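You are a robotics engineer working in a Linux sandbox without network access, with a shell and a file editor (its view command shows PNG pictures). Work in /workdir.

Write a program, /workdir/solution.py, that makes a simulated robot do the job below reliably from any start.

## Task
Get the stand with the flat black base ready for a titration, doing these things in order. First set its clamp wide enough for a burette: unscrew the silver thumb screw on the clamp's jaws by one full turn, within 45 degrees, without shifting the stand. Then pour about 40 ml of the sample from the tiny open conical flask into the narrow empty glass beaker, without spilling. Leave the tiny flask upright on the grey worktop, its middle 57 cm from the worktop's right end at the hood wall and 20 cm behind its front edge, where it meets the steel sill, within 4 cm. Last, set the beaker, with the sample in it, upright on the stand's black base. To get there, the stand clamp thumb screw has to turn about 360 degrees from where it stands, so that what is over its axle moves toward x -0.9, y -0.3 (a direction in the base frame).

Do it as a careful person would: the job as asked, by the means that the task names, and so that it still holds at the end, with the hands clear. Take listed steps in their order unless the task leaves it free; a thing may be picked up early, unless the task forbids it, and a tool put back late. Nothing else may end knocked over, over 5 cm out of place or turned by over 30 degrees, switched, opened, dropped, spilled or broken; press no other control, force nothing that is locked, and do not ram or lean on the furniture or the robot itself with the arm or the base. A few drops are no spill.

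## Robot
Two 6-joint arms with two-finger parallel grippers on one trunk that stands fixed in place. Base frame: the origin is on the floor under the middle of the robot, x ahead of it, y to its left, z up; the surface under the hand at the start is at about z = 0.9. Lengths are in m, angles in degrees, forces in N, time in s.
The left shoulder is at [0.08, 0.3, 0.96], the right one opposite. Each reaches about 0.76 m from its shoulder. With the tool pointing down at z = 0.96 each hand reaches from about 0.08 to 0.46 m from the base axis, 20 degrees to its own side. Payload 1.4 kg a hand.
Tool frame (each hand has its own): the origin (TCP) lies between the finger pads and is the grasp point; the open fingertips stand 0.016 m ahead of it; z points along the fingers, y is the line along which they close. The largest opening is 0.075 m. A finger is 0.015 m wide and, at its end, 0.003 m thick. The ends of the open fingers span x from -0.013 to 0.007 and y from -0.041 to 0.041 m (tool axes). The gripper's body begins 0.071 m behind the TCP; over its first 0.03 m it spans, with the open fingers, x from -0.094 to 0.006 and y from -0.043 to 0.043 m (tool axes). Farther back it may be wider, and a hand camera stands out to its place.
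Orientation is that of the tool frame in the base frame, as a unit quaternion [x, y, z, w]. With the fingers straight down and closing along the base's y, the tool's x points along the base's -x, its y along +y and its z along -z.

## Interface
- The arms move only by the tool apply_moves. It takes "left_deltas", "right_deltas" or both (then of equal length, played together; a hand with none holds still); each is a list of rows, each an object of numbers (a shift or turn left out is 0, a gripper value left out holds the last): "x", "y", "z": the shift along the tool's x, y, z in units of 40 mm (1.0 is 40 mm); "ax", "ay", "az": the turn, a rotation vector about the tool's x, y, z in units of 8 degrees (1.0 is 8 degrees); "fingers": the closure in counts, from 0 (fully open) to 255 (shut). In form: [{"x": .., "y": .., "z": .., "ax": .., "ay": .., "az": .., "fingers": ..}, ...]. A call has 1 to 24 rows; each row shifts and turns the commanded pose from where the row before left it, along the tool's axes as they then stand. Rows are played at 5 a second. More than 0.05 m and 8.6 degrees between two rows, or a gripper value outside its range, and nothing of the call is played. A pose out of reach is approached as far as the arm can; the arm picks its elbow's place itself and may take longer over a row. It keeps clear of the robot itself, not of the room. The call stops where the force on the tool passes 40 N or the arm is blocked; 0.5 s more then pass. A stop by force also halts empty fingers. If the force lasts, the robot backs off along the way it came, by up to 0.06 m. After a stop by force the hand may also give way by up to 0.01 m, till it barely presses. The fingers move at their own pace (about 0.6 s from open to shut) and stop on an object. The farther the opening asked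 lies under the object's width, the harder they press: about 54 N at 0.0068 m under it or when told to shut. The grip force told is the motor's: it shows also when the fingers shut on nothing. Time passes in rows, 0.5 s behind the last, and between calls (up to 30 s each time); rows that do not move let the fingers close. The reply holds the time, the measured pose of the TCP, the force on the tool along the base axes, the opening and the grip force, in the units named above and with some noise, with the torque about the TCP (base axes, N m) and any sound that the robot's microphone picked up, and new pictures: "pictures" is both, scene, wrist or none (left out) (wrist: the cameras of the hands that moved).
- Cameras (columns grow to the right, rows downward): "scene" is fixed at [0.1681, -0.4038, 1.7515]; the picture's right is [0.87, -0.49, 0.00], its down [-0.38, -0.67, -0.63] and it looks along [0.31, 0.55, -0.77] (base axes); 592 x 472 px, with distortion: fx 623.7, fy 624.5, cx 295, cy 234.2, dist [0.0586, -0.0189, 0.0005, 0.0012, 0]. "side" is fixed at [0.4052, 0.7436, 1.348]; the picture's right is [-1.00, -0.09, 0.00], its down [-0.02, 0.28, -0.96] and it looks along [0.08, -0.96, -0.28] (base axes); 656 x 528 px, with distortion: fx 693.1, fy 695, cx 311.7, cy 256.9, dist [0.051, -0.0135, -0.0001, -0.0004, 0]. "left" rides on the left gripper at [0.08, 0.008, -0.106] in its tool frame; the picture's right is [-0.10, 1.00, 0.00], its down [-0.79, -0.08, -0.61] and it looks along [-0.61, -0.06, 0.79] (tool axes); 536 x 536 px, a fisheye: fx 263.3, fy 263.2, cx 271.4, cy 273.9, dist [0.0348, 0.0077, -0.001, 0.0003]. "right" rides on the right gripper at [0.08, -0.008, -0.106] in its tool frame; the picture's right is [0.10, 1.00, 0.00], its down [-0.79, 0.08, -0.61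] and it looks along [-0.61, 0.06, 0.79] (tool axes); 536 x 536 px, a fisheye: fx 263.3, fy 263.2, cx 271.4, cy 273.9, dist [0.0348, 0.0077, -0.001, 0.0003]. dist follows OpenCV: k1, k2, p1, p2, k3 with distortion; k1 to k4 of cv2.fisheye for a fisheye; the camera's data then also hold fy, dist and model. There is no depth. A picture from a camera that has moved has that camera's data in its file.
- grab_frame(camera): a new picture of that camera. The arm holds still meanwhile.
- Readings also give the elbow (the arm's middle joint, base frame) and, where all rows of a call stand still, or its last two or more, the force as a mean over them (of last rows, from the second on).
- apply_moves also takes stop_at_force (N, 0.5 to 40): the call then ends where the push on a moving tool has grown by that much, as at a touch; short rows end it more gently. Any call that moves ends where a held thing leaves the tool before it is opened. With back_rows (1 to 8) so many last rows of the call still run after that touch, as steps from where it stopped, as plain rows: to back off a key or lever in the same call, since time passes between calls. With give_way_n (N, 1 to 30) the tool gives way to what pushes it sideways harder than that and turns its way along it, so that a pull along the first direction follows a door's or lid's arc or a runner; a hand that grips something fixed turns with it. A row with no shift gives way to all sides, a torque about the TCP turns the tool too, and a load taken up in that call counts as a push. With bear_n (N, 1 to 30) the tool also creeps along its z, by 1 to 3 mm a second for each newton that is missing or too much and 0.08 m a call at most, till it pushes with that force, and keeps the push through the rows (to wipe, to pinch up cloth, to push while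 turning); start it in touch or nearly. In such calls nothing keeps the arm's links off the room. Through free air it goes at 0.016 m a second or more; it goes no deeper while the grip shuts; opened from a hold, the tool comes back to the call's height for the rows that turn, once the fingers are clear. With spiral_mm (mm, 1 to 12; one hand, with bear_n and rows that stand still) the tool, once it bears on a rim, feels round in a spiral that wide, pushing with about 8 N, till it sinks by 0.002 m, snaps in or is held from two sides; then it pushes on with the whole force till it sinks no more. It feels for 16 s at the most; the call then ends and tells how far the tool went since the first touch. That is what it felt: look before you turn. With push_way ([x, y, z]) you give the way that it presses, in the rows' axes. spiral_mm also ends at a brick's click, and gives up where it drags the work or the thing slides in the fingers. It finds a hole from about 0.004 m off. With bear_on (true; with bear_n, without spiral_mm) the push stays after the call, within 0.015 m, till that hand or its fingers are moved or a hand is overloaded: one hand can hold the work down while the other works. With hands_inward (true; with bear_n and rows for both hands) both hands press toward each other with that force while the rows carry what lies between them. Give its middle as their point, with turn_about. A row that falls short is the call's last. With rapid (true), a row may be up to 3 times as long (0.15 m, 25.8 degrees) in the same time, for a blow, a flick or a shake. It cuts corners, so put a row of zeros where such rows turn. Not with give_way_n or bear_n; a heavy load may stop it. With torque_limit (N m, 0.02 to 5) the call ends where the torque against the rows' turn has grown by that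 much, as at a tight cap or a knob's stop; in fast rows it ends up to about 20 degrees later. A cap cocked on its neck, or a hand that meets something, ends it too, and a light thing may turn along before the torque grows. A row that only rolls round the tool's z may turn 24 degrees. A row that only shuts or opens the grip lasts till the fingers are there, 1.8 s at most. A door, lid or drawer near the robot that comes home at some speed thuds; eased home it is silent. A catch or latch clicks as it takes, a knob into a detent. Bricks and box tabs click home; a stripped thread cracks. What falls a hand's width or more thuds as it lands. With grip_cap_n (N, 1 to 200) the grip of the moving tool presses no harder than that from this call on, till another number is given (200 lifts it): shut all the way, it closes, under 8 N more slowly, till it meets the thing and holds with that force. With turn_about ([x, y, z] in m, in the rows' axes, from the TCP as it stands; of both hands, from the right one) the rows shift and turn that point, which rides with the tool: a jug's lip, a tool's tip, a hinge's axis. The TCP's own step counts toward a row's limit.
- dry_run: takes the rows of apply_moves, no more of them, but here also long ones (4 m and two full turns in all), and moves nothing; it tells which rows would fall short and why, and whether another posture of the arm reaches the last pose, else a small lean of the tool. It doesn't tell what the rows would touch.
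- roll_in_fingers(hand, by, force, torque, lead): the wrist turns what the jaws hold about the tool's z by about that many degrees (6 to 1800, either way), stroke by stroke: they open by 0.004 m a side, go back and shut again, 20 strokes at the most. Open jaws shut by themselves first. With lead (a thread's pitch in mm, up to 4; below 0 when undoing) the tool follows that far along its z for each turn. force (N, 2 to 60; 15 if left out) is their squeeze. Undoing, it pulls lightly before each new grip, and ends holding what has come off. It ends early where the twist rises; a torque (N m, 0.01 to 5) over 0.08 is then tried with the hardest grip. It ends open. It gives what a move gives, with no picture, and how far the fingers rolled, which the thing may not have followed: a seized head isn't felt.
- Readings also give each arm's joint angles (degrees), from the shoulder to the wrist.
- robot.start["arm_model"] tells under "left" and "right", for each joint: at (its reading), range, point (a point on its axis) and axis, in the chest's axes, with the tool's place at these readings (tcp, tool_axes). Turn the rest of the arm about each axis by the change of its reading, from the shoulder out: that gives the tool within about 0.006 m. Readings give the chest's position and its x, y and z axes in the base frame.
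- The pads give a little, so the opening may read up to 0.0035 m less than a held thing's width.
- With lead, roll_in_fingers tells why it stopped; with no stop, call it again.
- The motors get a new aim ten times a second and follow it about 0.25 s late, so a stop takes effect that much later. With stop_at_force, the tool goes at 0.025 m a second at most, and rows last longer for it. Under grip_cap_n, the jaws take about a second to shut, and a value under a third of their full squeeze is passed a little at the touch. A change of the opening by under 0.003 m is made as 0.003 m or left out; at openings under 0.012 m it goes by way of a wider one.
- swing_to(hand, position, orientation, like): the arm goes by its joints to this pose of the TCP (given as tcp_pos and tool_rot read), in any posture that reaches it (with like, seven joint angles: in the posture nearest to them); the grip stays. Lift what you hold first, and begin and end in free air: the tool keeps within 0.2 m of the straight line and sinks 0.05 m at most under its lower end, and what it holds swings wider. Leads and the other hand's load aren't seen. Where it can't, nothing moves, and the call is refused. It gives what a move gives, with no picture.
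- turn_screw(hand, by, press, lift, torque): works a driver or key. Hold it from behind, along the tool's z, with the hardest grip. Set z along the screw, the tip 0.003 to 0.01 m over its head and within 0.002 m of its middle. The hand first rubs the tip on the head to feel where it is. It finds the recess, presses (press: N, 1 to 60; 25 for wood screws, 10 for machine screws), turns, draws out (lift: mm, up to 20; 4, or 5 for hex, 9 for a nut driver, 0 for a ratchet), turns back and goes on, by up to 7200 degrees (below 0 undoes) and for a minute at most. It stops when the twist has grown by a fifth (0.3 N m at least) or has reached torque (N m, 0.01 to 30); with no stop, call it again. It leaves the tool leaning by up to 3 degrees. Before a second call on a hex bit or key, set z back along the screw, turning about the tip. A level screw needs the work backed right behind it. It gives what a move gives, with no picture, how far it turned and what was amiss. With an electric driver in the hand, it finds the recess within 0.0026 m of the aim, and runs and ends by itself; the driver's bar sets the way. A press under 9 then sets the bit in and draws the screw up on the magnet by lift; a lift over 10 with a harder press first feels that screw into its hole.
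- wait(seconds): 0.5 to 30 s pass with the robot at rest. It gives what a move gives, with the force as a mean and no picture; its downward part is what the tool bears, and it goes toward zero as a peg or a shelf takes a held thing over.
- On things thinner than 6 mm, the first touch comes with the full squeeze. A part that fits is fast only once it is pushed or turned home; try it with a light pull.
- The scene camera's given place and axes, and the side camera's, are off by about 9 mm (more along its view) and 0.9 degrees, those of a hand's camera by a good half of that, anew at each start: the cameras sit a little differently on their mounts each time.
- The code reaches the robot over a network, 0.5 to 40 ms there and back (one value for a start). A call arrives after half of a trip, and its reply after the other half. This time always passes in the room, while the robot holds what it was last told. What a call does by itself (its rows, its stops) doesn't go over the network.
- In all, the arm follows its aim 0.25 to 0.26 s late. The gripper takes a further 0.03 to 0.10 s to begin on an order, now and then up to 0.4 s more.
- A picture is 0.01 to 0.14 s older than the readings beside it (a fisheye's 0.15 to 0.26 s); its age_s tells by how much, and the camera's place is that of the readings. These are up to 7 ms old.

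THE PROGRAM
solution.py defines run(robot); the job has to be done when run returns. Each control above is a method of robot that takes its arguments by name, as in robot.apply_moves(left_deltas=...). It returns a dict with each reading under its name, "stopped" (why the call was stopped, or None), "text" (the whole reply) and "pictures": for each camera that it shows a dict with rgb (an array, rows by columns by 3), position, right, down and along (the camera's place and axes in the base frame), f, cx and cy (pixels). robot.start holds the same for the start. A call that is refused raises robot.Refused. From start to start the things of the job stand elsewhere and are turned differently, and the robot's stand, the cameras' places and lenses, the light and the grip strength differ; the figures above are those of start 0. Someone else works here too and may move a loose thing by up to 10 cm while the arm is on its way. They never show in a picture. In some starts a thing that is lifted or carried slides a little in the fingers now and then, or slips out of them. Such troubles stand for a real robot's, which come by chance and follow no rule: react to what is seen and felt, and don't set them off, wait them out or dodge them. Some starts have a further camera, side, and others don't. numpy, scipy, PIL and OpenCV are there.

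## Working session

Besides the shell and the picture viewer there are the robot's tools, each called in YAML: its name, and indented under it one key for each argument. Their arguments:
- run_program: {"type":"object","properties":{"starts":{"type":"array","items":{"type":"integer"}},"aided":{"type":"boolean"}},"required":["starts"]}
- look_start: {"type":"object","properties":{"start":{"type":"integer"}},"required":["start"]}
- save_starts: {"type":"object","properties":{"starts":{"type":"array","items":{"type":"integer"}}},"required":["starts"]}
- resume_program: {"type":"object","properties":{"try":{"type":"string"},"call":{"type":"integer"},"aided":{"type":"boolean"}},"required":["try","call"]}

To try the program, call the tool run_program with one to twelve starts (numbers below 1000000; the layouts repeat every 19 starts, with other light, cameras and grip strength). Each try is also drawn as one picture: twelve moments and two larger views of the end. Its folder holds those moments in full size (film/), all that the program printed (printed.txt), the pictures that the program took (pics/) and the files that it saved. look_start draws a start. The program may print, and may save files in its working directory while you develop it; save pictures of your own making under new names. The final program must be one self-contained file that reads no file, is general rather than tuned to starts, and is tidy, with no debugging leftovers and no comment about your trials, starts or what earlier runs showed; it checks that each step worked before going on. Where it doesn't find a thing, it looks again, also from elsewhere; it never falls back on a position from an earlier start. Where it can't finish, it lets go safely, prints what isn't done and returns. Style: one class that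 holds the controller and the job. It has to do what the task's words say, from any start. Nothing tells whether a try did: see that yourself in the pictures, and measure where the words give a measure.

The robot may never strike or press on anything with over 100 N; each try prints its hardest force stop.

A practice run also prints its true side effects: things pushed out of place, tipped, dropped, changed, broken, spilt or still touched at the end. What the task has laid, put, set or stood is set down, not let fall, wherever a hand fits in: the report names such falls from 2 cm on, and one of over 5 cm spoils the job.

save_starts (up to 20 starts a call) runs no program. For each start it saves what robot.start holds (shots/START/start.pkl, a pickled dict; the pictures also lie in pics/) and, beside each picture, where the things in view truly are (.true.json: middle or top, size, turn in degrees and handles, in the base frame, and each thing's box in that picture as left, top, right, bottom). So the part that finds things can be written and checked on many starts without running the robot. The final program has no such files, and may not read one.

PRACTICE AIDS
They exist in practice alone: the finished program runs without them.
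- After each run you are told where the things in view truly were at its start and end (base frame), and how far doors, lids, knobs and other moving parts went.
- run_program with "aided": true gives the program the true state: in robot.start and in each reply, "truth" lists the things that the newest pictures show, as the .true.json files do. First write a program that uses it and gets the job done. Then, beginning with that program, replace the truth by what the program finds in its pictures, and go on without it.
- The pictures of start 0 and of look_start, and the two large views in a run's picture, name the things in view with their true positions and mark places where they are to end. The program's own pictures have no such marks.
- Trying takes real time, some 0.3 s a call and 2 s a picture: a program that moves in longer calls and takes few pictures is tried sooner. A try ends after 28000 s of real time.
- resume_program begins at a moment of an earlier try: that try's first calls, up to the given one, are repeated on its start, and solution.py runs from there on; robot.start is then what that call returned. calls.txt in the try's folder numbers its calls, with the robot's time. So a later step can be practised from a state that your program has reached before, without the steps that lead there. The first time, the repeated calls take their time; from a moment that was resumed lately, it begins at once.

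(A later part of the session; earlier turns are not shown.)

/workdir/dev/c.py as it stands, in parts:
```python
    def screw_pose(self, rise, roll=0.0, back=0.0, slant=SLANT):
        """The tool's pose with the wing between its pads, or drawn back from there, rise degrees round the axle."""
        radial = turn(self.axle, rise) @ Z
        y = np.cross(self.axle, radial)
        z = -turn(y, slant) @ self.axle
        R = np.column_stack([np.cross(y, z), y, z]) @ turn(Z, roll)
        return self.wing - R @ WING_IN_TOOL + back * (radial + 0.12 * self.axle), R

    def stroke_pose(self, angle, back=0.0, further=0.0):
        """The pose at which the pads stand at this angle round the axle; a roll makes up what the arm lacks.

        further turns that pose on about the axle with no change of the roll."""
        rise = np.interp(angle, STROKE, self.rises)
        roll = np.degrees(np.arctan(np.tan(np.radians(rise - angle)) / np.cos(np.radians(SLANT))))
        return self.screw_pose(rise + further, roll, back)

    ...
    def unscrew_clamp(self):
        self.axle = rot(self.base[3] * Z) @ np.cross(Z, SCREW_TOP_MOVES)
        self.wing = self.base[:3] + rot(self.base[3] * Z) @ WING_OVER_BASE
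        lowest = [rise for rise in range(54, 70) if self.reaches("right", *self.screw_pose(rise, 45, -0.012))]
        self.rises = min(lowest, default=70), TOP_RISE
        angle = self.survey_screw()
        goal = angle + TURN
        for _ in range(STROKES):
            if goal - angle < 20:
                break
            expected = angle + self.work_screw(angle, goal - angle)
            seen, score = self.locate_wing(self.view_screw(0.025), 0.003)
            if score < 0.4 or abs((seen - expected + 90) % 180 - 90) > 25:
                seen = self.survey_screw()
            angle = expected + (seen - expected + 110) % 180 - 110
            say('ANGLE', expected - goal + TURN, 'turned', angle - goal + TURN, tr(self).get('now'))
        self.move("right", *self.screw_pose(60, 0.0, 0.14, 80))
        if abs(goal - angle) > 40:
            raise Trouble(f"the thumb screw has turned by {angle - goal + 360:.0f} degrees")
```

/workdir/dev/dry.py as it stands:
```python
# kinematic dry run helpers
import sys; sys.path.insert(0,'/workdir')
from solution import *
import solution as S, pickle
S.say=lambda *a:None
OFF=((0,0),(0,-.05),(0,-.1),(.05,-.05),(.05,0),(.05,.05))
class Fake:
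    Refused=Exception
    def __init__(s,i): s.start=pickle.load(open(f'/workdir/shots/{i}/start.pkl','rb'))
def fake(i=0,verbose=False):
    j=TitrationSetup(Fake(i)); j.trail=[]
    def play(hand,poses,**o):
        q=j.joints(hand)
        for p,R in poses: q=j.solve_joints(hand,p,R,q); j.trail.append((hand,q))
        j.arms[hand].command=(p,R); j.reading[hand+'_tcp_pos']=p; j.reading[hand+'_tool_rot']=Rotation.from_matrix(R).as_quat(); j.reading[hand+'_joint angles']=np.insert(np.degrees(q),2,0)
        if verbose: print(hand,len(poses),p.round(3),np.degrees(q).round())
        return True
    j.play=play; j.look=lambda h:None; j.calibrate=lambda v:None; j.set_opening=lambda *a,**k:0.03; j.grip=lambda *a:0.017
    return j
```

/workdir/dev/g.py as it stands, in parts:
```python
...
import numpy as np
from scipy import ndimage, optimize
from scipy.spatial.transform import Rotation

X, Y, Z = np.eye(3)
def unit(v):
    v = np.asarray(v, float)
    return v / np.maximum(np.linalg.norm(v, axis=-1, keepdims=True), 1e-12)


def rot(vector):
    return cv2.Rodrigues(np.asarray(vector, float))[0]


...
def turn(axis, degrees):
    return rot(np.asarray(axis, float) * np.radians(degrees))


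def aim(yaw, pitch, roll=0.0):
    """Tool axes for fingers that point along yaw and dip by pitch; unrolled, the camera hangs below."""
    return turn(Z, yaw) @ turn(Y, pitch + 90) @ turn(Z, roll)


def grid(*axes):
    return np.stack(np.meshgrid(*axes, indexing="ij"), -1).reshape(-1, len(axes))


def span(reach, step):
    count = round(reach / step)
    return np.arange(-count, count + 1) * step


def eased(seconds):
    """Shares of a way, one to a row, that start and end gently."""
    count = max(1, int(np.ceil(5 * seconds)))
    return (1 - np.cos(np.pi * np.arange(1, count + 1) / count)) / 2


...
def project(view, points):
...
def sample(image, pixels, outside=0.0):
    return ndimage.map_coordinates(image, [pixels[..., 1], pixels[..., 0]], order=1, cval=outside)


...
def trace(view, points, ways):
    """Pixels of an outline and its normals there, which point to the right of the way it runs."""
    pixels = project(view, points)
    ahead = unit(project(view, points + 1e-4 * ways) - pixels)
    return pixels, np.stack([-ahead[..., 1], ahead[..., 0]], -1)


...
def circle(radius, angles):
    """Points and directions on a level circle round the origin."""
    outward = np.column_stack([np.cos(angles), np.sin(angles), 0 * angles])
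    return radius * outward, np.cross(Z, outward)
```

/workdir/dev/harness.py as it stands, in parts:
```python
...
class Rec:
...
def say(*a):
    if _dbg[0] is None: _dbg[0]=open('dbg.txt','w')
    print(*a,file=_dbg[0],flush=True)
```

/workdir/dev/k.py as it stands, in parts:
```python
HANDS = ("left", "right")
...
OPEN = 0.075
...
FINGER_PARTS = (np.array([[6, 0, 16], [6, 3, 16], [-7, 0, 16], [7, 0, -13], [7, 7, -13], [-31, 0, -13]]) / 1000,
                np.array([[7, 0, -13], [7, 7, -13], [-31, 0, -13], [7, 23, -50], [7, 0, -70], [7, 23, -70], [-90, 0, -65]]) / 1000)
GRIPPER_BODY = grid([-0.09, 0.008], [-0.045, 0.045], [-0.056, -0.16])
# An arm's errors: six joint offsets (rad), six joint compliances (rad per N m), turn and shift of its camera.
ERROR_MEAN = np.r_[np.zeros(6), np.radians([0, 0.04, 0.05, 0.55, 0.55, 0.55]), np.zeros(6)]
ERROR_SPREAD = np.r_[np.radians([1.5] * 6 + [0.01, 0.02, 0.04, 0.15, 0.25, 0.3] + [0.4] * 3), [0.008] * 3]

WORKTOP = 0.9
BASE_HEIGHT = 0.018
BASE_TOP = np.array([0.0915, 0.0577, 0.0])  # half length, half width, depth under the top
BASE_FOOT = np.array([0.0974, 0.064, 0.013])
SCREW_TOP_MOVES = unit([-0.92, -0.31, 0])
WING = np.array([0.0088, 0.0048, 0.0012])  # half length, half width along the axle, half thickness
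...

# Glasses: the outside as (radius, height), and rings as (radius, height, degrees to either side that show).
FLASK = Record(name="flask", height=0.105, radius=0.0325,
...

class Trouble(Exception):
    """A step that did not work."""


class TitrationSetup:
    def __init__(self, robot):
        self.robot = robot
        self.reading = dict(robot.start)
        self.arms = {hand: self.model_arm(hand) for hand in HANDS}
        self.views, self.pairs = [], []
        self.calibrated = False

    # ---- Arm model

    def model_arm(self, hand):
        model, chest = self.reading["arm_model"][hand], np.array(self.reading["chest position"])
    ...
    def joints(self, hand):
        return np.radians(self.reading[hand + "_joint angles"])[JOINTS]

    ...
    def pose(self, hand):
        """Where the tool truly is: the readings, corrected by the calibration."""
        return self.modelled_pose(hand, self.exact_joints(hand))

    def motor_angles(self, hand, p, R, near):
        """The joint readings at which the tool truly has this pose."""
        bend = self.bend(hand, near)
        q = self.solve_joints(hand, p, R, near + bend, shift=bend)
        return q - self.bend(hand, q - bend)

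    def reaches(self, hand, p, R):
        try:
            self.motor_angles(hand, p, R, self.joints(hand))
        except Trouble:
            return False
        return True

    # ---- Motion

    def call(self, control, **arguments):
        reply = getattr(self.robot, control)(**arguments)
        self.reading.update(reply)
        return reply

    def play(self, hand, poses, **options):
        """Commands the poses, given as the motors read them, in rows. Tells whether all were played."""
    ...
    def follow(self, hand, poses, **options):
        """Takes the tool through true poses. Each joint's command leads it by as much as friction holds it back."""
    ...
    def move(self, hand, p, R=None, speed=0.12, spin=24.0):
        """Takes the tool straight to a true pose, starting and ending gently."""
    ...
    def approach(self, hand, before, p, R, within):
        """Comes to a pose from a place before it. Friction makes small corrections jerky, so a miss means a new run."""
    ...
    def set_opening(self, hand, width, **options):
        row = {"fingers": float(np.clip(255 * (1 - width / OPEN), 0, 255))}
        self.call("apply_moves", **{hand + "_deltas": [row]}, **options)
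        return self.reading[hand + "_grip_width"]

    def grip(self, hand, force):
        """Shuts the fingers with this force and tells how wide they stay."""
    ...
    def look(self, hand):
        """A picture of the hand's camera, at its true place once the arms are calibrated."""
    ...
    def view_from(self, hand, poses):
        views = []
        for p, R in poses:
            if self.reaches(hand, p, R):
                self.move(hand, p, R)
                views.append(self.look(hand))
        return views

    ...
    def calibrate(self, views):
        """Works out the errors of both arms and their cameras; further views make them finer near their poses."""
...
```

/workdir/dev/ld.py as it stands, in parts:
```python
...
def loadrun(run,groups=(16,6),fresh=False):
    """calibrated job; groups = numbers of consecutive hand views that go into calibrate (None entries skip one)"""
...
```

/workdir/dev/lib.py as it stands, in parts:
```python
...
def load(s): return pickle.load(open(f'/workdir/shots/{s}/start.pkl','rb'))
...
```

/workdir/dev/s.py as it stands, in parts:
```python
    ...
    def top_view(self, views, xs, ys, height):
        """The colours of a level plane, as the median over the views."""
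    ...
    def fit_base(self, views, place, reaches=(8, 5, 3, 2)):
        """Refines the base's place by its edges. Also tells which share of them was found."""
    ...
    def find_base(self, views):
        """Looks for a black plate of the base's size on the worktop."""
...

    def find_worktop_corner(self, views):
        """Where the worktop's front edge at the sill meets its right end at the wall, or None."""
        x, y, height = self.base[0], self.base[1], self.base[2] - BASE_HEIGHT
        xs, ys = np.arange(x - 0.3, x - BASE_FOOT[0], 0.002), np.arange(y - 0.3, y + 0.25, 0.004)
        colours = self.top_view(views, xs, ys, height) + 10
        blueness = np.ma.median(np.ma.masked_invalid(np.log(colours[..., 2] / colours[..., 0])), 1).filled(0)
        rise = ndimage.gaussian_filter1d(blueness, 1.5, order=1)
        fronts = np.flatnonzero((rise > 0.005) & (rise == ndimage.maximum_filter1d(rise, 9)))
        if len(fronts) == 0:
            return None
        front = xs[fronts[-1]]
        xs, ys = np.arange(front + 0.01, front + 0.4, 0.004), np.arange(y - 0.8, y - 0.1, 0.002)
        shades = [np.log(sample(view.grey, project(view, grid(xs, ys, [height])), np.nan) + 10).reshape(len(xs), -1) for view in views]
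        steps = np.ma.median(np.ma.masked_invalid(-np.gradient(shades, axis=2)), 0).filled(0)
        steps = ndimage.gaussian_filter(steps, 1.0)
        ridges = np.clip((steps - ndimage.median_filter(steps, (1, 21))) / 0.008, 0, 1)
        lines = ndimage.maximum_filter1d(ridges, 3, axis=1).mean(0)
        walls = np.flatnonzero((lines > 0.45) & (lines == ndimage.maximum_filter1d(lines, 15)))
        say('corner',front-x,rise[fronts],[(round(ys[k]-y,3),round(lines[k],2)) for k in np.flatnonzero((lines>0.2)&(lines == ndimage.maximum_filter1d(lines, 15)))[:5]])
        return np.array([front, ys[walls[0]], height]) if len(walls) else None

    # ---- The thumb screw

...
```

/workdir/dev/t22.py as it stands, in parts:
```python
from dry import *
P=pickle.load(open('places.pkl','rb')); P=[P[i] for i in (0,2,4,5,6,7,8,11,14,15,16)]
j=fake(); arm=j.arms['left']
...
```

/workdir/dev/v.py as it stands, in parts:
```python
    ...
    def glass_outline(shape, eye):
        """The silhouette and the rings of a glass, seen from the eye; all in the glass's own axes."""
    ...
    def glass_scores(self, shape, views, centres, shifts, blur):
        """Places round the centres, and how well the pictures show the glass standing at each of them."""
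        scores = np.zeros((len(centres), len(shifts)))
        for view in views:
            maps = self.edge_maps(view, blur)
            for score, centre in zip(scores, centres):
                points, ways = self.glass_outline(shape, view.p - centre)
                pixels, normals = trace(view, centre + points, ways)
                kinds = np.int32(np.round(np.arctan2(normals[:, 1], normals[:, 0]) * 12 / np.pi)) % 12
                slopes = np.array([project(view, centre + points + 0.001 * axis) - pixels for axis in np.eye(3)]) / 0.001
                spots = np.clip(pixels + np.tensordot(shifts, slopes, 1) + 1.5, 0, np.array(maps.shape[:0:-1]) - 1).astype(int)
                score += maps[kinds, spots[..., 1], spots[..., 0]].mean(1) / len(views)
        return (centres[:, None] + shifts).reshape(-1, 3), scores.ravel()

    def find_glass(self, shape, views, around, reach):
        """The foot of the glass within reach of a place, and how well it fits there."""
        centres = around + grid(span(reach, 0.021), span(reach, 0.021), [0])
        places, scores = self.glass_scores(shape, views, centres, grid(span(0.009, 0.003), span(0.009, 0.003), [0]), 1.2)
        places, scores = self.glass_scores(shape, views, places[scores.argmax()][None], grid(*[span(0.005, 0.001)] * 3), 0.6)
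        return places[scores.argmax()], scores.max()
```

View /workdir/pics/a.png

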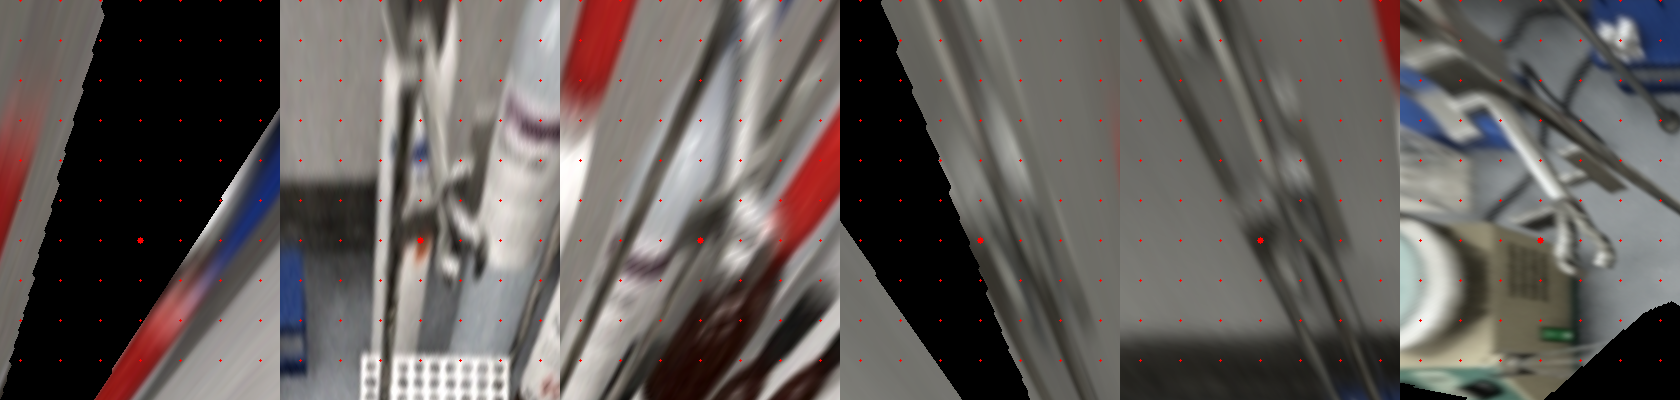

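```bash
cd /workdir/dev; export OMP_NUM_THREADS=1; cp k.py s.py v.py c.py g.py old/; python3 - <<'E'
s=open('s.py').read()
a=s.index('    def find_worktop_corner'); b=s.index('    # ---- The thumb screw')
s=s[:a]+'''    def map_worktop(self, views):
        """Tells bare worktop by its hue, as it is round the stand's base, and notes what stands on it.

        Gives the corner where its front edge meets its right end, or None."""
        xs, ys = self.base[0] + np.arange(-0.3, 0.3, CELL), self.base[1] + np.arange(-0.8, 0.5, CELL)
        cells = grid(xs, ys, [self.base[2] - BASE_HEIGHT]).reshape(len(xs), len(ys), 3)
        from_base, layers = (np.abs((cells - self.base[:3]) @ rot(self.base[3] * Z)) - BASE_FOOT)[..., :2].max(2), []
        for hand in HANDS:
            colours = np.log([self.top_view([view], xs, ys, cells[0, 0, 2]) + 10 for view in views if view.hand == hand])
            hues = colours[..., 2] - colours[..., 0]
            layers += list(hues - np.nanmedian(hues[:, (from_base > 0.015) & (from_base < 0.05)]))
        odd = np.abs(ndimage.median_filter(np.ma.median(np.ma.masked_invalid(layers), 0).filled(1.0), 3))
        bare = ndimage.binary_opening(odd < 0.035, np.ones((3, 3)))
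        rows = np.flatnonzero(bare[:, np.abs(ys - self.base[1]) < 0.25].mean(1) > 0.4)
        if len(rows) == 0:
            return None
        columns = np.flatnonzero(bare[rows[0]:].sum(0) * CELL > 0.03)
        say('corner', xs[rows[0]] - self.base[0], ys[columns[0]] - self.base[1], (odd[rows[0]:, columns[0] - 15] < 1).mean())
        if columns[0] < 15 or (odd[rows[0]:, columns[0] - 15] < 1).mean() < 0.3:
            return None
        taken = ndimage.binary_opening(odd > 0.06, np.ones((3, 3))) & (from_base > 0.025) & (cells[..., 0] > xs[rows[0]])
        depths = CELL * ndimage.distance_transform_edt(ndimage.binary_closing(taken, np.ones((5, 5))))
        heights = np.where(depths > 0, 0.08 + 4 * depths, BASE_HEIGHT * (from_base < 0))[::2, ::2]
        things = [cells[::2, ::2][heights >= height] + height * Z for height in BASE_HEIGHT + np.arange(0, 0.4, 0.015)]
        self.surroundings = spatial.KDTree(np.vstack(things + [self.base[:3] + STAND_PARTS @ rot(-self.base[3] * Z)]))
        return cells[rows[0], columns[0]]

'''+s[b:]
open('s.py','w').write(s)
s=open('g.py').read()
s=s.replace("from scipy import ndimage, optimize\n","from scipy import ndimage, optimize, spatial\n")
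s=s.rstrip('\n')+'''


def box(low, high, step):
    """Points, at most step apart, that fill a box."""
    return grid(*[np.linspace(a, b, 1 + int(np.ceil((b - a) / step))) for a, b in zip(low, high)])


'''
open('g.py','w').write(s)
s=open('k.py').read()
s=s.replace('''GRIPPER_BODY = grid([-0.09, 0.008], [-0.045, 0.045], [-0.056, -0.16])
''','''GRIPPER_BODY = grid([-0.09, 0.008], [-0.045, 0.045], [-0.056, -0.16])
HAND_BULK = np.vstack([box([-0.094, -0.044, -0.1], [0.006, 0.044, -0.065], 0.035),
                       box([-0.08, -0.03, -0.22], [0.015, 0.03, -0.13], 0.05),
                       box([0.068, -0.008, -0.128], [0.1, 0.024, -0.1], 0.04)])  # body, wrist, left camera
''')
s=s.replace('''SCREW_TOP_MOVES =''','''STAND_PARTS = np.vstack([box([-0.02, -0.04, 0.177], [0.08, 0.02, 0.205], 0.01),
                         box([0.057, -0.003, 0], [0.071, 0.011, 0.45], 0.014)])  # clamp and rod, from the base's top
CELL = 0.003
SCREW_TOP_MOVES =''')
a=s.index('# Glasses:'); b=s.index('class Trouble')
s=s[:a]+'''# Glasses: the outside as (radius, height), rings as (radius, height, degrees to either side that show),
# and the grip: the fingers' dip, the height at which they hold and that point in the tool, the way to it (back, up).
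FLASK = Record(name="flask", height=0.105, wall=0.0015,
               profile=np.array([[27, 1], [30.7, 5], [32, 11], [31, 17], [11, 84], [11, 99]]) / 1000,
               rings=((0.0118, 0.1025, 180), (0.03, 0.007, 60)),
               pitch=25.0, grip_height=0.089, in_tool=np.array([-0.004, 0, 0.006]), way_in=(0.025, 0.045),
               opening=0.06, width=0.025, force=30.0, weight=1.1)
BEAKER = Record(name="beaker", height=0.081, wall=0.0015,
                profile=np.array([[28.7, 4], [28.7, 76]]) / 1000,
                rings=((0.0318, 0.0815, 180), (0.028, 0.004, 180)),
                pitch=32.0, grip_height=0.05, in_tool=np.array([-0.004, 0, 0.004]), way_in=(0.065, 0.012),
                opening=OPEN, width=0.06, force=20.0, weight=1.0)
CARRY_HEIGHT = 0.025
FLASK_FROM_CORNER = np.array([0.2, 0.57, 0.0])
BEAKER_ON_BASE = np.array([-0.02, -0.016, 0.0])
DOSE = 40.0  # ml
BEAKER_BORE, BEAKER_BOTTOM = 0.0274, 0.002
# The way of the flask's lip: its tilt, its distance before the beaker's middle and its height.
LIP_WAY = np.array([[0, 0.072, 0.132], [25, 0.04, 0.13], [50, 0.01, 0.118], [75, 0.01, 0.105]])


'''+s[b:]
s=s.replace('''    """A step that did not work."""
''','''    """A step that did not work."""


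class Mishap(Trouble):
    """A glass slipped or was moved, so the step begins anew."""
''')
s=s.replace('''        self.calibrated = False

''','''        self.calibrated = False
        self.feet, self.held, self.hold = {}, None, None
        self.poured, self.tilt_reached = 0.0, 0.0

''',1)
open('k.py','w').write(s)
s=open('v.py').read()
s=s[:s.index('\n    def find_glass')]
s=s.replace('shape','glass').replace('maps.glass','maps.shape')
s+='''
    def find_glass(self, glass, views, around, reach, rise=0.005):
        """The foot of the glass within reach of a place, and how well it fits there."""
        centres = around + grid(span(reach, 0.021), span(reach, 0.021), [0])
        places, scores = self.glass_scores(glass, views, centres, grid(span(0.009, 0.003), span(0.009, 0.003), [0]), 1.2)
        shifts = grid(span(0.004, 0.0005), span(0.004, 0.0005), span(rise, 0.001))
        places, scores = self.glass_scores(glass, views, places[scores.argmax()][None], shifts, 0.6)
        return places[scores.argmax()], scores.max()

    def sight(self, glass, view):
        """Finds the glass anew near its known place, if that is in view. Raises Mishap where it is gone."""
        foot = self.feet[glass.name]
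        shown = np.isfinite(sample(view.grey, project(view, foot + self.glass_outline(glass, view.p - foot)[0]), np.nan)).mean()
        if shown < 0.55:
            return foot
        foot, score = self.find_glass(glass, [view], foot, 0, rise=0)
        say('      sight', glass.name, round(shown, 2), round(score / shown, 3), ((foot - self.feet[glass.name]) * 1000).round(1))
        if score < 0.14 * shown:
            raise Mishap(f"the {glass.name} is not where it was")
        return foot

    def survey_glassware(self, middle):
        """Looks at the worktop round a place from several sides, and from farther off if a glass is not found."""
        self.set_opening("left", OPEN)
        for distance in (0.22, 0.26, 0.3):
            poses = [(middle + 0.04 * Z - aim(*angles) @ ([0.05, 0, -0.106] + distance * Z), aim(*angles))
                     for angles in ((-12, 32), (-38, 48), (0, 56))]
            views = self.view_from("left", [pose for pose, gap in zip(poses, self.clearances(poses, OPEN)) if gap > 0.01])
            if len(views) < 2:
                continue
            self.calibrate(views)
            found = {glass.name: self.find_glass(glass, views, middle, 0.19) for glass in (FLASK, BEAKER)}
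            say('  glassware', len(views), found, truly(self))
            if min(score for _, score in found.values()) > 0.16:
                self.feet = {name: foot for name, (foot, _) in found.items()}
                return views
        raise Trouble("the flask and the beaker were not both found standing")
'''
open('v.py','w').write(s)
E
cat > h.py <<'E'

    # ---- Handling the glassware

    def clearances(self, poses, opening, apart_from=None):
        """How far the left hand and what it holds keep from all else, at each of the poses."""
        parts = [HAND_BULK] + [(part + opening / 2 * Y) * [1, side, 1] for part in FINGER_PARTS for side in (1, -1)]
        if self.held:
            parts += [self.hold + (circle(radius, np.arange(12) * np.pi / 6)[0] + height * Z) @ aim(0, self.held.pitch)
                      for radius, height, _ in self.held.rings]
        places, axes = map(np.array, zip(*poses))
        points = places[:, None] + np.vstack(parts) @ axes.transpose(0, 2, 1)
        gaps = np.minimum(self.surroundings.query(points, distance_upper_bound=0.04)[0], 0.04)
        for glass in (FLASK, BEAKER):
            if glass.name in self.feet and glass is not self.held and glass is not apart_from:
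                x, y, z = np.moveaxis(points - self.feet[glass.name], -1, 0)
                radii = np.interp(z, *glass.profile.T[::-1]) + 0.003
                gaps = np.minimum(gaps, np.maximum(np.hypot(x, y) - radii, z - glass.height))
        return gaps.min(1)

    def roomiest(self, choices, way_of, cost_of, opening, apart_from=None):
        """The choice whose way the left arm reaches with the most room and the least cost."""
        ways = [way_of(choice) for choice in choices]
        gaps = self.clearances(sum(ways, []), opening, apart_from).reshape(len(ways), -1)
        costs = (np.maximum(1 - gaps / 0.035, 0) ** 3).mean(1) + [cost_of(choice) for choice in choices]
        for index in np.argsort(costs):
            if gaps[index].min() > 0.004 and all(self.reaches("left", *pose) for pose in ways[index]):
                say('    roomiest', choices[index], (gaps[index] * 1000).round())
                return choices[index]
        raise Trouble("the left hand has no room at the glassware")

    def glass_pose(self, glass, foot, yaw, out=0.0):
        """The tool's pose that holds the glass at this place, or that share of the way in short of it."""
        R, (back, up) = aim(yaw, glass.pitch), glass.way_in
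        hold = self.hold if self.held else glass.in_tool - glass.grip_height * Z @ R
        return foot - R @ hold + out * (up * Z - back * aim(yaw, 0)[:, 2]), R

    def held_place(self):
        """Where the held glass's foot is, and the hand's yaw."""
        p, R = self.pose("left")
        return p + R @ self.hold, np.degrees(np.arctan2(R[1, 2], R[0, 2]))

    def check_grip(self):
        if abs(self.reading["left_grip_width"] - self.held.width) > 0.009 or "left the tool" in self.reading["text"]:
            name, self.held = self.held.name, None
            raise Mishap(f"the {name} is not between the fingers")

    def bear(self, poses):
        """Takes the held glass through the poses."""
        arrived = self.follow("left", poses)
        self.check_grip()
        if not arrived:
            raise Mishap(f"the arm was stopped with the {self.held.name}")

    def take(self, glass):
        """Grips the glass and lifts it a little. Keeps an eye on both glasses on the way to it."""
        other, foot = BEAKER if glass is FLASK else FLASK, self.feet[glass.name]

        def way_in(yaw):
            before, R = self.glass_pose(glass, foot, yaw, 1.0)
            over = np.r_[before[:2], foot[2] + 0.17]
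            return [(over, R), ((over + before) / 2, R)] + [self.glass_pose(glass, foot, yaw, out) for out in (1.0, 0.5, 0.0)]

        yaw = self.roomiest(np.arange(-60, 21, 5), way_in, lambda yaw: abs(yaw + 20) / 1000, glass.opening, glass)
        self.set_opening("left", glass.opening)
        for stage in (0, 2):
            self.move("left", *way_in(yaw)[stage], speed=0.08)
            self.reached_for = glass
            view = self.look("left")
            self.sight(other, view)
            foot = self.sight(glass, view)
        self.approach("left", way_in(yaw)[2][0], *way_in(yaw)[-1], within=0.004)
        self.sight(glass, self.look("left"))
        self.grip("left", glass.force)
        p, R = self.pose("left")
        self.held, self.hold = glass, (R.T @ (foot + glass.grip_height * Z - p)) * [1, 0, 1] - glass.grip_height * Z @ aim(0, glass.pitch)
        say('  grip', self.reading['left_grip_width'], self.reading['left_grip_force'], self.hold, truly(self))
        self.check_grip()
        self.arms["left"].load = glass.weight
        self.bear([self.glass_pose(glass, foot + share * CARRY_HEIGHT * Z, yaw) for share in eased(1.2)])

    def carry(self, goal, yaws):
        """Carries the held glass level to the goal, round what is in its way. Tells the hand's yaw there."""
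        glass, (foot, yaw) = self.held, self.held_place()
        start = np.r_[foot[:2], goal[2], yaw]

        def way(choice, shares):
            end = np.r_[goal, choice[0]]
            bend = (start + end) / 2 + [choice[1], choice[2], 0, choice[3] * (choice[0] - yaw)]
            points = [(1 - s) ** 2 * start + 2 * s * (1 - s) * bend + s * s * end for s in shares]
            return [self.glass_pose(glass, point[:3], point[3]) for point in points]

        choice = self.roomiest(grid(yaws, span(0.15, 0.05), span(0.15, 0.05), [-0.5, 0, 0.5]),
                               lambda choice: way(choice, np.linspace(0.1, 1, 10)),
                               lambda choice: abs(choice[0] + 25) / 1000 + np.hypot(*choice[1:3]) / 3 + abs(choice[3]) / 100,
                               glass.width)
        if goal[2] - foot[2] > 0.008:
            self.bear([self.glass_pose(glass, foot + share * (start[:3] - foot), yaw) for share in eased(0.8)])
        length = np.linalg.norm(goal - foot) + np.hypot(*choice[1:3]) / 2 + abs(choice[0] - yaw) / 400
        parts = int(np.ceil(length / 0.07))
        for part in range(parts):
            self.sight(BEAKER if glass is FLASK else FLASK, self.look("left"))
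            self.bear(way(choice, (part + eased(0.6 + length / parts / 0.04)) / parts))
        return choice[0]

    def set_down(self):
        """Lowers the held glass till something bears it."""
        glass, (foot, yaw) = self.held, self.held_place()
        for step in range(1, 12):
            self.bear([self.glass_pose(glass, foot - 0.005 * (step - 1 + share) * Z, yaw) for share in eased(0.6)])
            lag = self.held_place()[0][2] - foot[2] + 0.005 * step
            say('    down', step, round(lag * 1000, 1), truly(self))
            if lag > 0.006:
                self.arms["left"].load = 0.0
                self.feet[glass.name] = self.held_place()[0]
                self.move("left", *self.pose("left"))
                return
        raise Trouble(f"nothing bears the {glass.name}")

    def withdraw(self):
        """Sets down what the left hand holds, opens it and draws it clear of the glassware."""
        if self.held:
            self.set_down()
        glass, self.reached_for, self.held, self.arms["left"].load = self.reached_for, None, None, 0.0
        if glass:
            self.set_opening("left", glass.opening)
            p, R = self.pose("left")
            p = p + glass.way_in[1] * Z - glass.way_in[0] * unit(R[:, 2] * [1, 1, 0])
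            self.move("left", p, speed=0.05)
            self.move("left", np.r_[p[:2], max(p[2], self.base[2] + 0.15)], speed=0.08)

    # ---- Pouring

    def pour_pose(self, yaw, tilt):
        """The tool's pose that tips the flask sideways and a little forward, with its lip over the beaker."""
        way = aim(yaw - 60, 0)[:, 2]
        tipped = turn(np.cross(Z, way), tilt)
        before, height = (np.interp(tilt, LIP_WAY[:, 0], column) for column in LIP_WAY.T[1:])
        foot = self.feet["beaker"] + height * Z - before * way - tipped @ (FLASK.height * Z + 0.0135 * way)
        R = tipped @ aim(yaw, FLASK.pitch)
        return foot - R @ self.hold, R

    def tip(self, yaw, tilt):
        start, self.tilt = self.tilt, tilt
        self.bear([self.pour_pose(yaw, start + share * (tilt - start)) for share in eased(0.6 + abs(tilt - start) / 15)])

    def liquid_level(self, glass, view, foot):
        """The height of the liquid's surface, which shows as a tinted disc, and how clearly it shows."""
        bands = np.log(ndimage.gaussian_filter(np.float32(view.rgb), (0.8, 0.8, 0)) + 5)
        tint = (bands[..., 1] + bands[..., 2]) / 2 - bands[..., 0] + 0 * view.grey
        facing, heights, scores = np.arctan2(*(view.p - foot)[1::-1]), np.arange(0.002, 0.06, 0.00025), []
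        for height in heights:
            points, ways = circle(np.interp(height, *glass.profile.T[::-1]) - glass.wall, facing + np.radians(span(70, 2.5)))
            pixels, outward = trace(view, foot + height * Z + points, ways)
            scores.append(np.median(np.nan_to_num(sample(tint, pixels - 1.2 * outward, np.nan) - sample(tint, pixels + 2 * outward, np.nan))))
        scores = ndimage.gaussian_filter1d(scores, 2)
        return heights[scores.argmax()], scores.max()

    def read_beaker(self):
        """How many ml the beaker is seen to hold."""
        view = self.look("left")
        level, clearness = self.liquid_level(BEAKER, view, self.sight(BEAKER, view))
        say('    level', round(self.tilt, 1), self.reading['t'], round(level * 1000, 2), round(clearness, 3), truly(self))
        return 1e6 * np.pi * BEAKER_BORE ** 2 * (level - BEAKER_BOTTOM) if clearness > 0.014 else 0.0

    def pour(self):
        yaw = self.roomiest(np.arange(-70, 1, 5), lambda yaw: [self.pour_pose(yaw, tilt) for tilt in np.linspace(0, 108, 9)],
                            lambda yaw: abs(yaw + 40) / 1000, FLASK.width, BEAKER)
        p, R = self.pour_pose(yaw, 0)
        self.carry(p + R @ self.hold, [yaw])
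        self.tilt = 0.0
        try:
            for tilt in (25, 50):
                self.sight(BEAKER, self.look("left"))
                self.tip(yaw, tilt)
            self.feet["beaker"] = self.sight(BEAKER, self.look("left"))
            self.poured = self.read_beaker()
            self.tip(yaw, 62)
            while self.poured < DOSE - 1.5 and self.tilt < 108:
                self.tip(yaw, self.tilt + np.clip((DOSE - self.poured) / 5, 0.7, 3))
                self.call("wait", seconds=1.5)
                self.poured = self.read_beaker()
                if self.poured > 0:
                    self.call("wait", seconds=2.5)
                    self.poured = self.read_beaker()
            self.tip(yaw, 50)
            self.poured = self.read_beaker()
        finally:
            if self.held:
                self.tip(yaw, 0)
E
cat > j.py <<'E'

    # ---- The job

    def park(self, hand):
        self.move(hand, np.array([0.25, 0.3 if hand == "left" else -0.3, 1.12]), aim(0, 55))

    def survey(self):
        """Calibrates the arms and finds the stand and the worktop's corner, from other places if it must."""
        for hand in HANDS:
            p = self.pose(hand)[0]
            self.move(hand, np.array([min(p[0], 0.33), p[1], 1.08]), aim(0, 65))
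        for shift in ([0, 0, 0], [-0.03, 0.03, 0.04], [-0.05, -0.03, 0.02]):
            views = []
            for hand, side in zip(HANDS, (1, -1)):
                views += self.view_from(hand, [((row[:3] + shift) * [1, side, 1], aim(*row[3:] * [side, 1, side])) for row in SURVEY])
                self.park(hand)
            self.calibrate(views)
            self.base = self.find_base(views)
            self.corner = None if self.base is None else self.map_worktop(views)
            if self.corner is not None:
                return
        raise Trouble("the stand or the worktop's edges were not found")

    def persist(self, step):
        """Does a step with the glassware, anew after each mishap."""
        for _ in range(5):
            try:
                return step()
            except Mishap as mishap:
                say('MISHAP', mishap, self.reading['t'], truly(self))
                last = mishap
                self.withdraw()
        raise last

    def put(self, goal, lift):
        self.carry(goal + lift * Z, np.arange(-50, 11, 10))
        self.withdraw()

    def serve_sample(self):
        views = self.survey_glassware((self.feet["flask"] + self.feet["beaker"]) / 2)
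        for view in views:
            say('  flask level', self.liquid_level(FLASK, view, self.sight(FLASK, view)))
        self.take(FLASK)
        if self.poured < DOSE - 5:
            self.pour()
        self.put(self.corner + FLASK_FROM_CORNER, CARRY_HEIGHT)

    def stand_beaker(self):
        views = self.survey_glassware(self.feet["beaker"])
        for view in views:
            say('  beaker level', self.liquid_level(BEAKER, view, self.sight(BEAKER, view)))
        say('  base', self.base, self.fit_base(views, self.base))
        self.take(BEAKER)
        self.put(self.base[:3] + rot(self.base[3] * Z) @ BEAKER_ON_BASE, 0.016)

    def work(self):
        self.survey()
        if SCREW:
            self.unscrew_clamp()
            self.park("right")
        foot = self.base[:3] - BASE_HEIGHT * Z
        self.feet = {glass.name: self.find_glass(glass, self.views[:8], foot + 0.1 * Y, 0.23)[0] for glass in (FLASK, BEAKER)}
        self.persist(self.serve_sample)
        self.persist(self.stand_beaker)
        self.park("left")
E
python3 - <<'E'
s=open('/workdir/dev/k.py').read()
s=s.replace('''self.feet, self.held, self.hold = {}, None, None
        self.poured, self.tilt_reached = 0.0, 0.0''','''self.feet, self.reached_for, self.held, self.hold = {}, None, None, None
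        self.poured, self.tilt = 0.0, 0.0''')
s=s.replace('''WORKTOP = 0.9
''','''# Where the left hand looks from at first, and mirrored the right one: x, y, z, yaw, pitch, roll.
SURVEY = np.array([[0.33, 0.27, 1.12, 0, 55, 0], [0.38, 0.20, 1.20, -15, 25, 35], [0.40, 0.12, 1.16, -30, 35, 70],
                   [0.36, 0.06, 1.12, -45, 45, 0], [0.42, 0.10, 1.10, -25, 60, -20], [0.40, 0.05, 1.20, -15, 35, -60],
                   [0.36, 0.12, 1.24, -35, 10, -20], [0.30, 0.20, 1.18, -35, 45, 0]])

WORKTOP = 0.9
''')
open('/workdir/dev/k.py','w').write(s)
E
cat > m.py <<'E'
SCREW=False;TURN=360;STROKES=16
def tr(j,name='stand clamp thumb screw'):
    for t in j.reading.get('truth') or []:
        if t['name']==name: return t
    return {}
def truly(j):
    return ' '.join('%s%s/%s/%s'%(n[0],t['centre'],t['tilt'],t['foot_top_z'][0]) for n in('tiny conical flask','narrow beaker') if (t:=tr(j,n)))
def dbg(j,tag,ang,err=None):
    p,R=j.pose('right'); P,_=j.stroke_pose(ang)
    say('  ',tag,round(ang),j.reading['t'],'w',j.reading['right_grip_width'],j.reading['right_grip_force'],'err',(((p-P)@R if err is None else err)*1000).round(1))
def run(robot):
    TitrationSetup(Rec(robot)).work()
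E
cat > b.sh <<'E'
#!/bin/bash
cd /workdir/dev; ./build.sh g.py k.py s.py c.py v.py h.py j.py harness.py m.py
E
chmod +x b.sh; ./b.sh
cat > t38.py <<'E'
from ld import *
for run in sys.argv[1:]:
    j,L=loadrun(run,(16,)); j.base=j.find_base(j.views); t0=time.time(); j.map_worktop(j.views); print(run,round(time.time()-t0,1),j.surroundings.n)
    pickle.dump((j.surroundings.data-j.base[:3])@rot(j.base[3]*Z),open('surr_%s.pkl'%run,'wb'))
E
python3 t38.py 016 014 012 008_start6 2>&1 | grep -v ^base
```

```text
corner -0.11999999999999983 -0.3979999999999997 1.0
016 0.6 128984
corner -0.11999999999999983 -0.3979999999999997 1.0
014 0.6 129137
corner -0.12299999999999983 -0.3979999999999997 1.0
012 0.6 129835
corner -0.11999999999999983 -0.4009999999999997 1.0
008_start6 0.6 126626
```

```bash
cd /workdir/dev; export OMP_NUM_THREADS=1; cat > t39.py <<'E'
from dry import *
import time
PL=pickle.load(open('places.pkl','rb')); SU=pickle.load(open('surr_016.pkl','rb')); rng=np.random.default_rng(1)
tree0=spatial.KDTree(SU[SU[:,2]<0.01][:,:2])
def one(i,fl,be,goal):
    j=fake(0); out=[]
    j.base=np.r_[goal-[0.076,0.164],0.918,0]; j.corner=np.r_[goal-[0.2,0.57],0.9]
    j.surroundings=spatial.KDTree(SU+j.base[:3]); true={'flask':np.r_[fl,0.9],'beaker':np.r_[be,0.9]}; j.feet=dict(true)
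    S.say=lambda *a:out.append('%s:%d'%(np.round(a[1],2),a[2].min())) if 'roomiest' in a[0] else out.append('V%d'%a[1]) if 'glassware' in a[0] else None
    j.call=lambda *a,**k:None; j.reading['text']=''; j.check_grip=lambda:None; j.sight=lambda g,v:j.feet[g.name]; j.liquid_level=lambda *a:0; j.fit_base=lambda *a:0
    j.find_glass=lambda g,*a,**k:(j.feet[g.name],0.3); j.read_beaker=lambda:max(0,(j.tilt-90)*2.5)
    def sd():
        f,y=j.held_place(); f[2]=0.9 if j.held is FLASK else 0.918; j.bear([j.glass_pose(j.held,f,y)]); j.feet[j.held.name]=f
    j.set_down=sd; j.park('left'); j.park('right'); t0=time.time()
    try: j.serve_sample(); j.stand_beaker(); j.park('left')
    except Trouble as e: out.append('FAIL '+str(e))
    Q=np.degrees([q for h,q in j.trail if h=='left']); L=np.degrees(j.arms['left'].limits.T)
    print(i,(fl-goal+[0.6,0.1]).round(2),(be-goal+[0.6,0.1]).round(2),' '.join(out).replace('  ',' ').replace('. ',' '),'m',min((Q-L[0]).min(),(L[1]-Q).min()).round(),round(time.time()-t0),flush=True)
if sys.argv[1]=='plain':
    for i,(fl,be,goal) in enumerate(PL): one(i,fl,be,goal)
else:
    for i in range(int(sys.argv[1])):
        fl,be,goal=PL[i%19]
        while True:
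            a=rng.uniform(0,7); d=rng.uniform(0.04,0.1)*np.array([np.cos(a),np.sin(a)]); f,b=(fl+d,be) if i%2 else (fl,be+d); m=f if i%2 else b
            if np.linalg.norm(f-b)>0.075 and tree0.query(m-goal+[0.076,0.164])[0]>0.038 and m[0]-goal[0]>-0.18: break
        one(i,f,b,goal)
E
python3 t39.py plain
```

```text
0 [0.46 0.15] [0.45 0.06] V3 -15:25 -35:27 [-35  0  0  0.]:24 [-20  0  0  0.5]:23 V3 -20:30 [ 0  -0.05 0.1  0 ]:10 m 1.0 4
1 [0.46 0.15] [0.44 0.06] V3 -15:25 -35:25 [-35  0  0  0.]:24 [-20  0  0  0.5]:22 V2 -20:33 [-10  -0.05  0.1  0 ]:8 m 1.0 4
2 [0.46 0.16] [0.43 0.06] V3 -10:24 -40:29 [-40  0  0  0.]:24 [-20  0  0  0.5]:25 V3 -20:29 [0 0 0 0.]:10 m 1.0 4
3 [0.52 0.15] [0.45 0.06] V3 -10:22 -35:31 [-35  0  0  0.]:24 [-20  0  0  0.5]:23 V3 -20:27 [ 0  -0.05 0.1  0 ]:10 m 1.0 4
4 [0.48 0.15] [0.47 0.06] V2 -10:25 -35:16 [-35  0  0  -0.5]:16 [-20  0  0  0.5]:19 V2 -20:28 [-30  -0.05  0.1  0 ]:5 m 1.0 4
5 [0.46 0.15] [0.45 0.07] V3 -20:18 -30:24 [-30  0  0  0.]:22 [-20  0  0  0.]:20 V3 -20:38 [ 0  -0.05 0.05 0 ]:10 m 1.0 4
6 [0.53 0.16] [0.44 0.08] V2 0:22 -25:31 [-25  0  0  0.]:23 [-20   0.05  0   0.5 ]:18 V3 -20:40 [-10  -0.05  0.05  0 ]:7 m 1.0 4
7 [0.49 0.16] [0.5  0.06] V3 0:28 -25:25 [-25  0  0  0.]:24 [-20   0.05  0   0.5 ]:20 V3 -20:29 [ 0  -0.05 0.1  0 ]:10 m 1.0 4
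8 [0.52 0.16] [0.45 0.06] V3 -5:22 -35:29 [-35  0  0  0.]:24 [-20  0  0  0.5]:22 V2 -20:29 [-30  -0.05  0.1  0 ]:4 m 0.0 4
9 [0.45 0.15] [0.43 0.06] V3 -15:25 -40:28 [-40  0  0  0.]:24 [-20  0  0  0.5]:22 V3 -20:29 [0 0 0 0.]:10 m 1.0 4
10 [0.49 0.15] [0.43 0.05] V3 -15:25 -40:32 [-40  0  0  0.]:24 [-20  0  0  0.5]:25 V2 -20:25 [-10  -0.05  0.1  0 ]:7 m 1.0 4
11 [0.48 0.15] [0.43 0.05] V3 -15:24 -40:32 [-40  0  0  0.]:24 [-20  0  0  0.5]:26 V3 -20:25 [ 0  -0.05 0.1  0 ]:10 m 1.0 4
12 [0.48 0.15] [0.46 0.06] V3 -10:28 -35:20 [-35  0  0  0.]:20 [-20  0  0  0.5]:22 V2 -20:27 [-30  -0.05  0.1  0 ]:4 m 1.0 4
13 [0.45 0.16] [0.48 0.06] V3 -10:24 -30:17 [-30  0  0  0.]:17 [-20  0  0  0.]:18 V3 -20:33 [ 0  -0.05 0.1  0 ]:10 FAIL the left hand does not reach [ 0.439 -0.131 1.061] m 1.0 4
14 [0.48 0.16] [0.51 0.07] V2 -5:25 FAIL the left hand has no room at the glassware m 1.0 0
15 [0.53 0.15] [0.43 0.09] V3 -5:22 -25:22 [-25  0  0  -0.5]:20 [-20  0  0  0.]:13 V3 -20:40 [0 0 0 0.]:10 m 1.0 4
16 [0.5  0.15] [0.5  0.05] V3 -10:26 -30:25 [-30  0  0  0.]:24 [-20  0  0  0.]:20 V2 -20:24 [ 0  -0.05 0.1  0 ]:10 m 1.0 4
17 [0.5  0.16] [0.44 0.06] V3 0:22 -35:25 [-35  0  0  0.]:24 [-20  0  0  0.5]:23 V3 -20:33 [0 0 0 0.]:10 m 1.0 4
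18 [0.48 0.15] [0.47 0.06] V3 -15:25 -30:28 [-30  0  0  0.]:24 [-20  0  0  0.]:20 V3 -20:28 [ 0  -0.05 0.1  0 ]:10 m 1.0 4
```

```bash
cd /workdir/dev; export OMP_NUM_THREADS=1; cat > t40.py <<'E'
from dry import *
j=fake(0); j.park('left'); L=np.degrees(j.arms['left'].limits.T); print(L.round())
def margin(poses):
    q=j.joints('left'); m=(99,0)
    try:
        for p,R in poses:
            q=j.motor_angles('left',p,R,q); d=np.minimum(np.degrees(q)-L[0],L[1]-np.degrees(q)); m=min(m,(round(d.min()),int(d.argmin())))
    except Trouble: return '   -  '
    return '%3d/%d '%m
print('beaker goal, yaw -50..10')
for dx,dy in OFF:
    g=np.array([0.504+dx,-0.08+dy,0.918])
    print((dx,dy),'\t',''.join(margin([j.glass_pose(BEAKER,g+0.016*Z,y),j.glass_pose(BEAKER,g,y),j.glass_pose(BEAKER,g,y,1),j.glass_pose(BEAKER,g+0.085*Z,y,1)]) for y in range(-50,11,10)))
print('pour, yaw -70..0')
j.hold=FLASK.in_tool-FLASK.grip_height*Z@aim(0,FLASK.pitch)
for x,y in ((0.43,0.06),(0.43,-0.05),(0.507,-0.033),(0.55,0.05),(0.5,0.12),(0.6,0.0),(0.65,0.1),(0.44,0.16)):
    j.feet['beaker']=np.array([x,y,0.9]); print((x,y),'\t',''.join(margin([j.pour_pose(w,t) for t in np.linspace(0,108,9)]) for w in range(-70,1,10)))
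E
python3 t40.py
```

```text
[[-148.  -88.   18.  -88.    2. -118.]
 [ 173.  118.  175.   88.  178.  118.]]
beaker goal, yaw -50..10
(0, 0) 	  65/2  66/2  64/2  61/2  52/4  38/2    -  
(0, -0.05) 	  52/2  53/2  50/2  45/2  34/2    -     -  
(0, -0.1) 	  35/2  34/2  29/2  18/2    -     -     -  
(0.05, -0.05) 	  33/2  34/2  32/2  25/2   8/2    -     -  
(0.05, 0) 	  49/2  51/2  50/2  46/2  39/2  23/2    -  
(0.05, 0.05) 	  59/2  62/2  62/2  60/2  56/2  45/2  24/2 
pour, yaw -70..0
(0.43, 0.06) 	  13/5  22/5  25/4  18/4  15/4    -     -     -  
(0.43, -0.05) 	  20/5  28/4  20/4  15/4    -     -     -     -  
(0.507, -0.033) 	  14/5  21/5  26/4  19/4    -     -     -     -  
(0.55, 0.05) 	   8/5  14/5  22/5  26/4  18/4    -     -     -  
(0.5, 0.12) 	   6/5  12/5  20/5  27/4  20/4  15/4    -     -  
(0.6, 0.0) 	    -   14/5  22/5  19/2    -     -     -     -  
(0.65, 0.1) 	    -     -   14/5  22/5  15/2    -     -     -  
(0.44, 0.16) 	   6/5  12/5  21/5  26/4  19/4  15/4  -2/3    -  
```

```bash
cd /workdir/dev; export OMP_NUM_THREADS=1; python3 - <<'E'
s=open('s.py').read()
a=s.index('        depths = CELL'); b=s.index('        self.surroundings =')
s=s[:a]+'''        depths = ndimage.distance_transform_edt(ndimage.binary_closing(taken, np.ones((5, 5))), (CELL / 3, CELL))
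        heights = np.where(depths > 0, 0.08 + 4 * depths, 0.01 * (from_base < 0))[::2, ::2]
        things = [cells[::2, ::2][heights >= height] + height * Z for height in np.arange(0.005, 0.4, 0.015)]
'''+s[b:]
open('s.py','w').write(s)
s=open('k.py').read()
a=s.index('    def reaches('); b=s.index('    # ---- Motion')
s=s[:a]+'''    def reaches(self, hand, poses, spare=-3.0):
        """Whether the arm gets through the poses with so many degrees to spare in each joint."""
        q, (low, high) = self.joints(hand), self.arms[hand].limits.T
        for pose in poses:
            try:
                q = self.motor_angles(hand, *pose, q)
            except Trouble:
                return False
            if np.degrees(np.minimum(q - low, high - q)).min() < spare:
                return False
        return True

'''+s[b:]
s=s.replace("if self.reaches(hand, p, R):","if self.reaches(hand, [(p, R)]):")
open('k.py','w').write(s)
s=open('c.py').read()
s=s.replace('self.reaches("right", *self.screw_pose(rise, 45, -0.012))','self.reaches("right", [self.screw_pose(rise, 45, -0.012)])')
open('c.py','w').write(s)
s=open('h.py').read()
s=s.replace('all(self.reaches("left", *pose) for pose in ways[index])','self.reaches("left", ways[index], spare=12.0)')
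open('h.py','w').write(s)
E
./b.sh; python3 t38.py 016 | grep -v ^base; python3 t39.py plain
```

```text
corner -0.11999999999999983 -0.3979999999999997 1.0
016 0.7 94974
0 [0.46 0.15] [0.45 0.06] V3 -20:23 -40:33 [-40  0  0  0.]:24 [-10  0  0  0.5]:24 V3 -20:39 [ 0  -0.05 0  0 ]:10 m 1.0 4
1 [0.46 0.15] [0.44 0.06] V3 -20:23 -40:32 [-40  0  0  0.]:24 [-20  0  0  0.5]:23 V2 -20:40 [-30  -0.05  0.05  0 ]:4 m 1.0 4
2 [0.46 0.16] [0.43 0.06] V3 -10:25 -40:39 [-40  0  0  0.]:24 [-20  0  0  0.5]:25 V3 -20:38 [0 0 0 0.]:10 m 1.0 3
3 [0.52 0.15] [0.45 0.06] V3 -15:21 -40:34 [-40  0  0  -0.5]:24 [-20  0  0  0.5]:23 V3 -20:37 [ 0  -0.05 0  0 ]:10 m 1.0 3
4 [0.48 0.15] [0.47 0.06] V2 -15:25 -40:10 [-40  0  0  -0.5]:10 [-20  -0.1  0.05  0.5 ]:17 V2 -20:37 [-20  -0.05  0   0 ]:4 m 1.0 4
5 [0.46 0.15] [0.45 0.07] V3 -25:18 -40:24 [-40  0  0  0.]:23 [-10  0  0  0.5]:18 V3 -20:40 [ 0  -0.05 0  0 ]:10 m 1.0 3
6 [0.53 0.16] [0.44 0.08] V2 0:22 -35:26 [-35  0  0  0.]:24 [-20  0  0  0.5]:20 V3 -20:40 [-20  -0.05  0   0 ]:4 m 1.0 4
7 [0.49 0.16] [0.5  0.06] V3 -5:26 -25:27 [-25  0  0  0.]:24 [-20   0.05  0   0.5 ]:20 V3 -20:38 [ 0  -0.05 0  0 ]:10 m 1.0 3
8 [0.52 0.16] [0.45 0.06] V3 -5:24 -40:33 [-40  0  0  0.]:24 [-20  0  0  0.5]:22 V2 -20:38 [-20  -0.05  0   0 ]:4 m 0.0 4
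9 [0.45 0.15] [0.43 0.06] V3 -15:26 -40:37 [-40  0  0  0.]:24 [-20  0  0  0.5]:25 V3 -20:38 [ 0  -0.05 0  0 ]:10 m 1.0 3
10 [0.49 0.15] [0.43 0.05] V3 -20:25 -40:40 [-40  0  0  0.]:24 [-20  0  0  0.5]:25 V2 -20:35 [-20  -0.05  0   0 ]:4 m 1.0 4
11 [0.48 0.15] [0.43 0.05] V3 -20:25 -40:40 [-40  0  0  0.]:24 [-20  0  0  0.5]:26 V3 -20:35 [ 0  -0.05 0  0 ]:10 m 1.0 3
12 [0.48 0.15] [0.46 0.06] V3 -20:25 -40:21 [-40  0  0  0.]:21 [-10  0  0  0.5]:18 V2 -20:37 [-30  -0.1  0.05  0 ]:4 m 1.0 5
13 [0.45 0.16] [0.48 0.06] V3 -10:27 -30:30 [-30  0  0  0.]:24 [-20  0  0  0.]:18 V3 -20:40 [ 0  -0.05 0  0 ]:10 FAIL the left hand does not reach [ 0.439 -0.131 1.061] m 1.0 3
14 [0.48 0.16] [0.51 0.07] V2 -10:24 FAIL the left hand has no room at the glassware m 1.0 0
15 [0.53 0.15] [0.43 0.09] V3 -10:21 -35:23 [-35  0  0  -0.5]:23 [-20  0  0  0.5]:19 V3 -20:40 [0 0 0 0.]:10 m 1.0 4
16 [0.5  0.15] [0.5  0.05] V3 -15:25 -30:24 [-30  0  0  0.]:24 [-20  0  0  0.]:20 V2 -20:34 [ 0  -0.05 0  0 ]:10 m 1.0 4
17 [0.5  0.16] [0.44 0.06] V3 -5:22 -40:31 [-40  0  0  0.]:24 [-20  0  0  0.5]:22 V3 -20:40 [ 0  -0.05 0  0 ]:10 m 1.0 3
18 [0.48 0.15] [0.47 0.06] V3 -20:25 -35:28 [-35  0  0  0.]:24 [-20  0  0  0.5]:21 V3 -20:37 [ 0  -0.05 0  0 ]:10 m 1.0 3
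```

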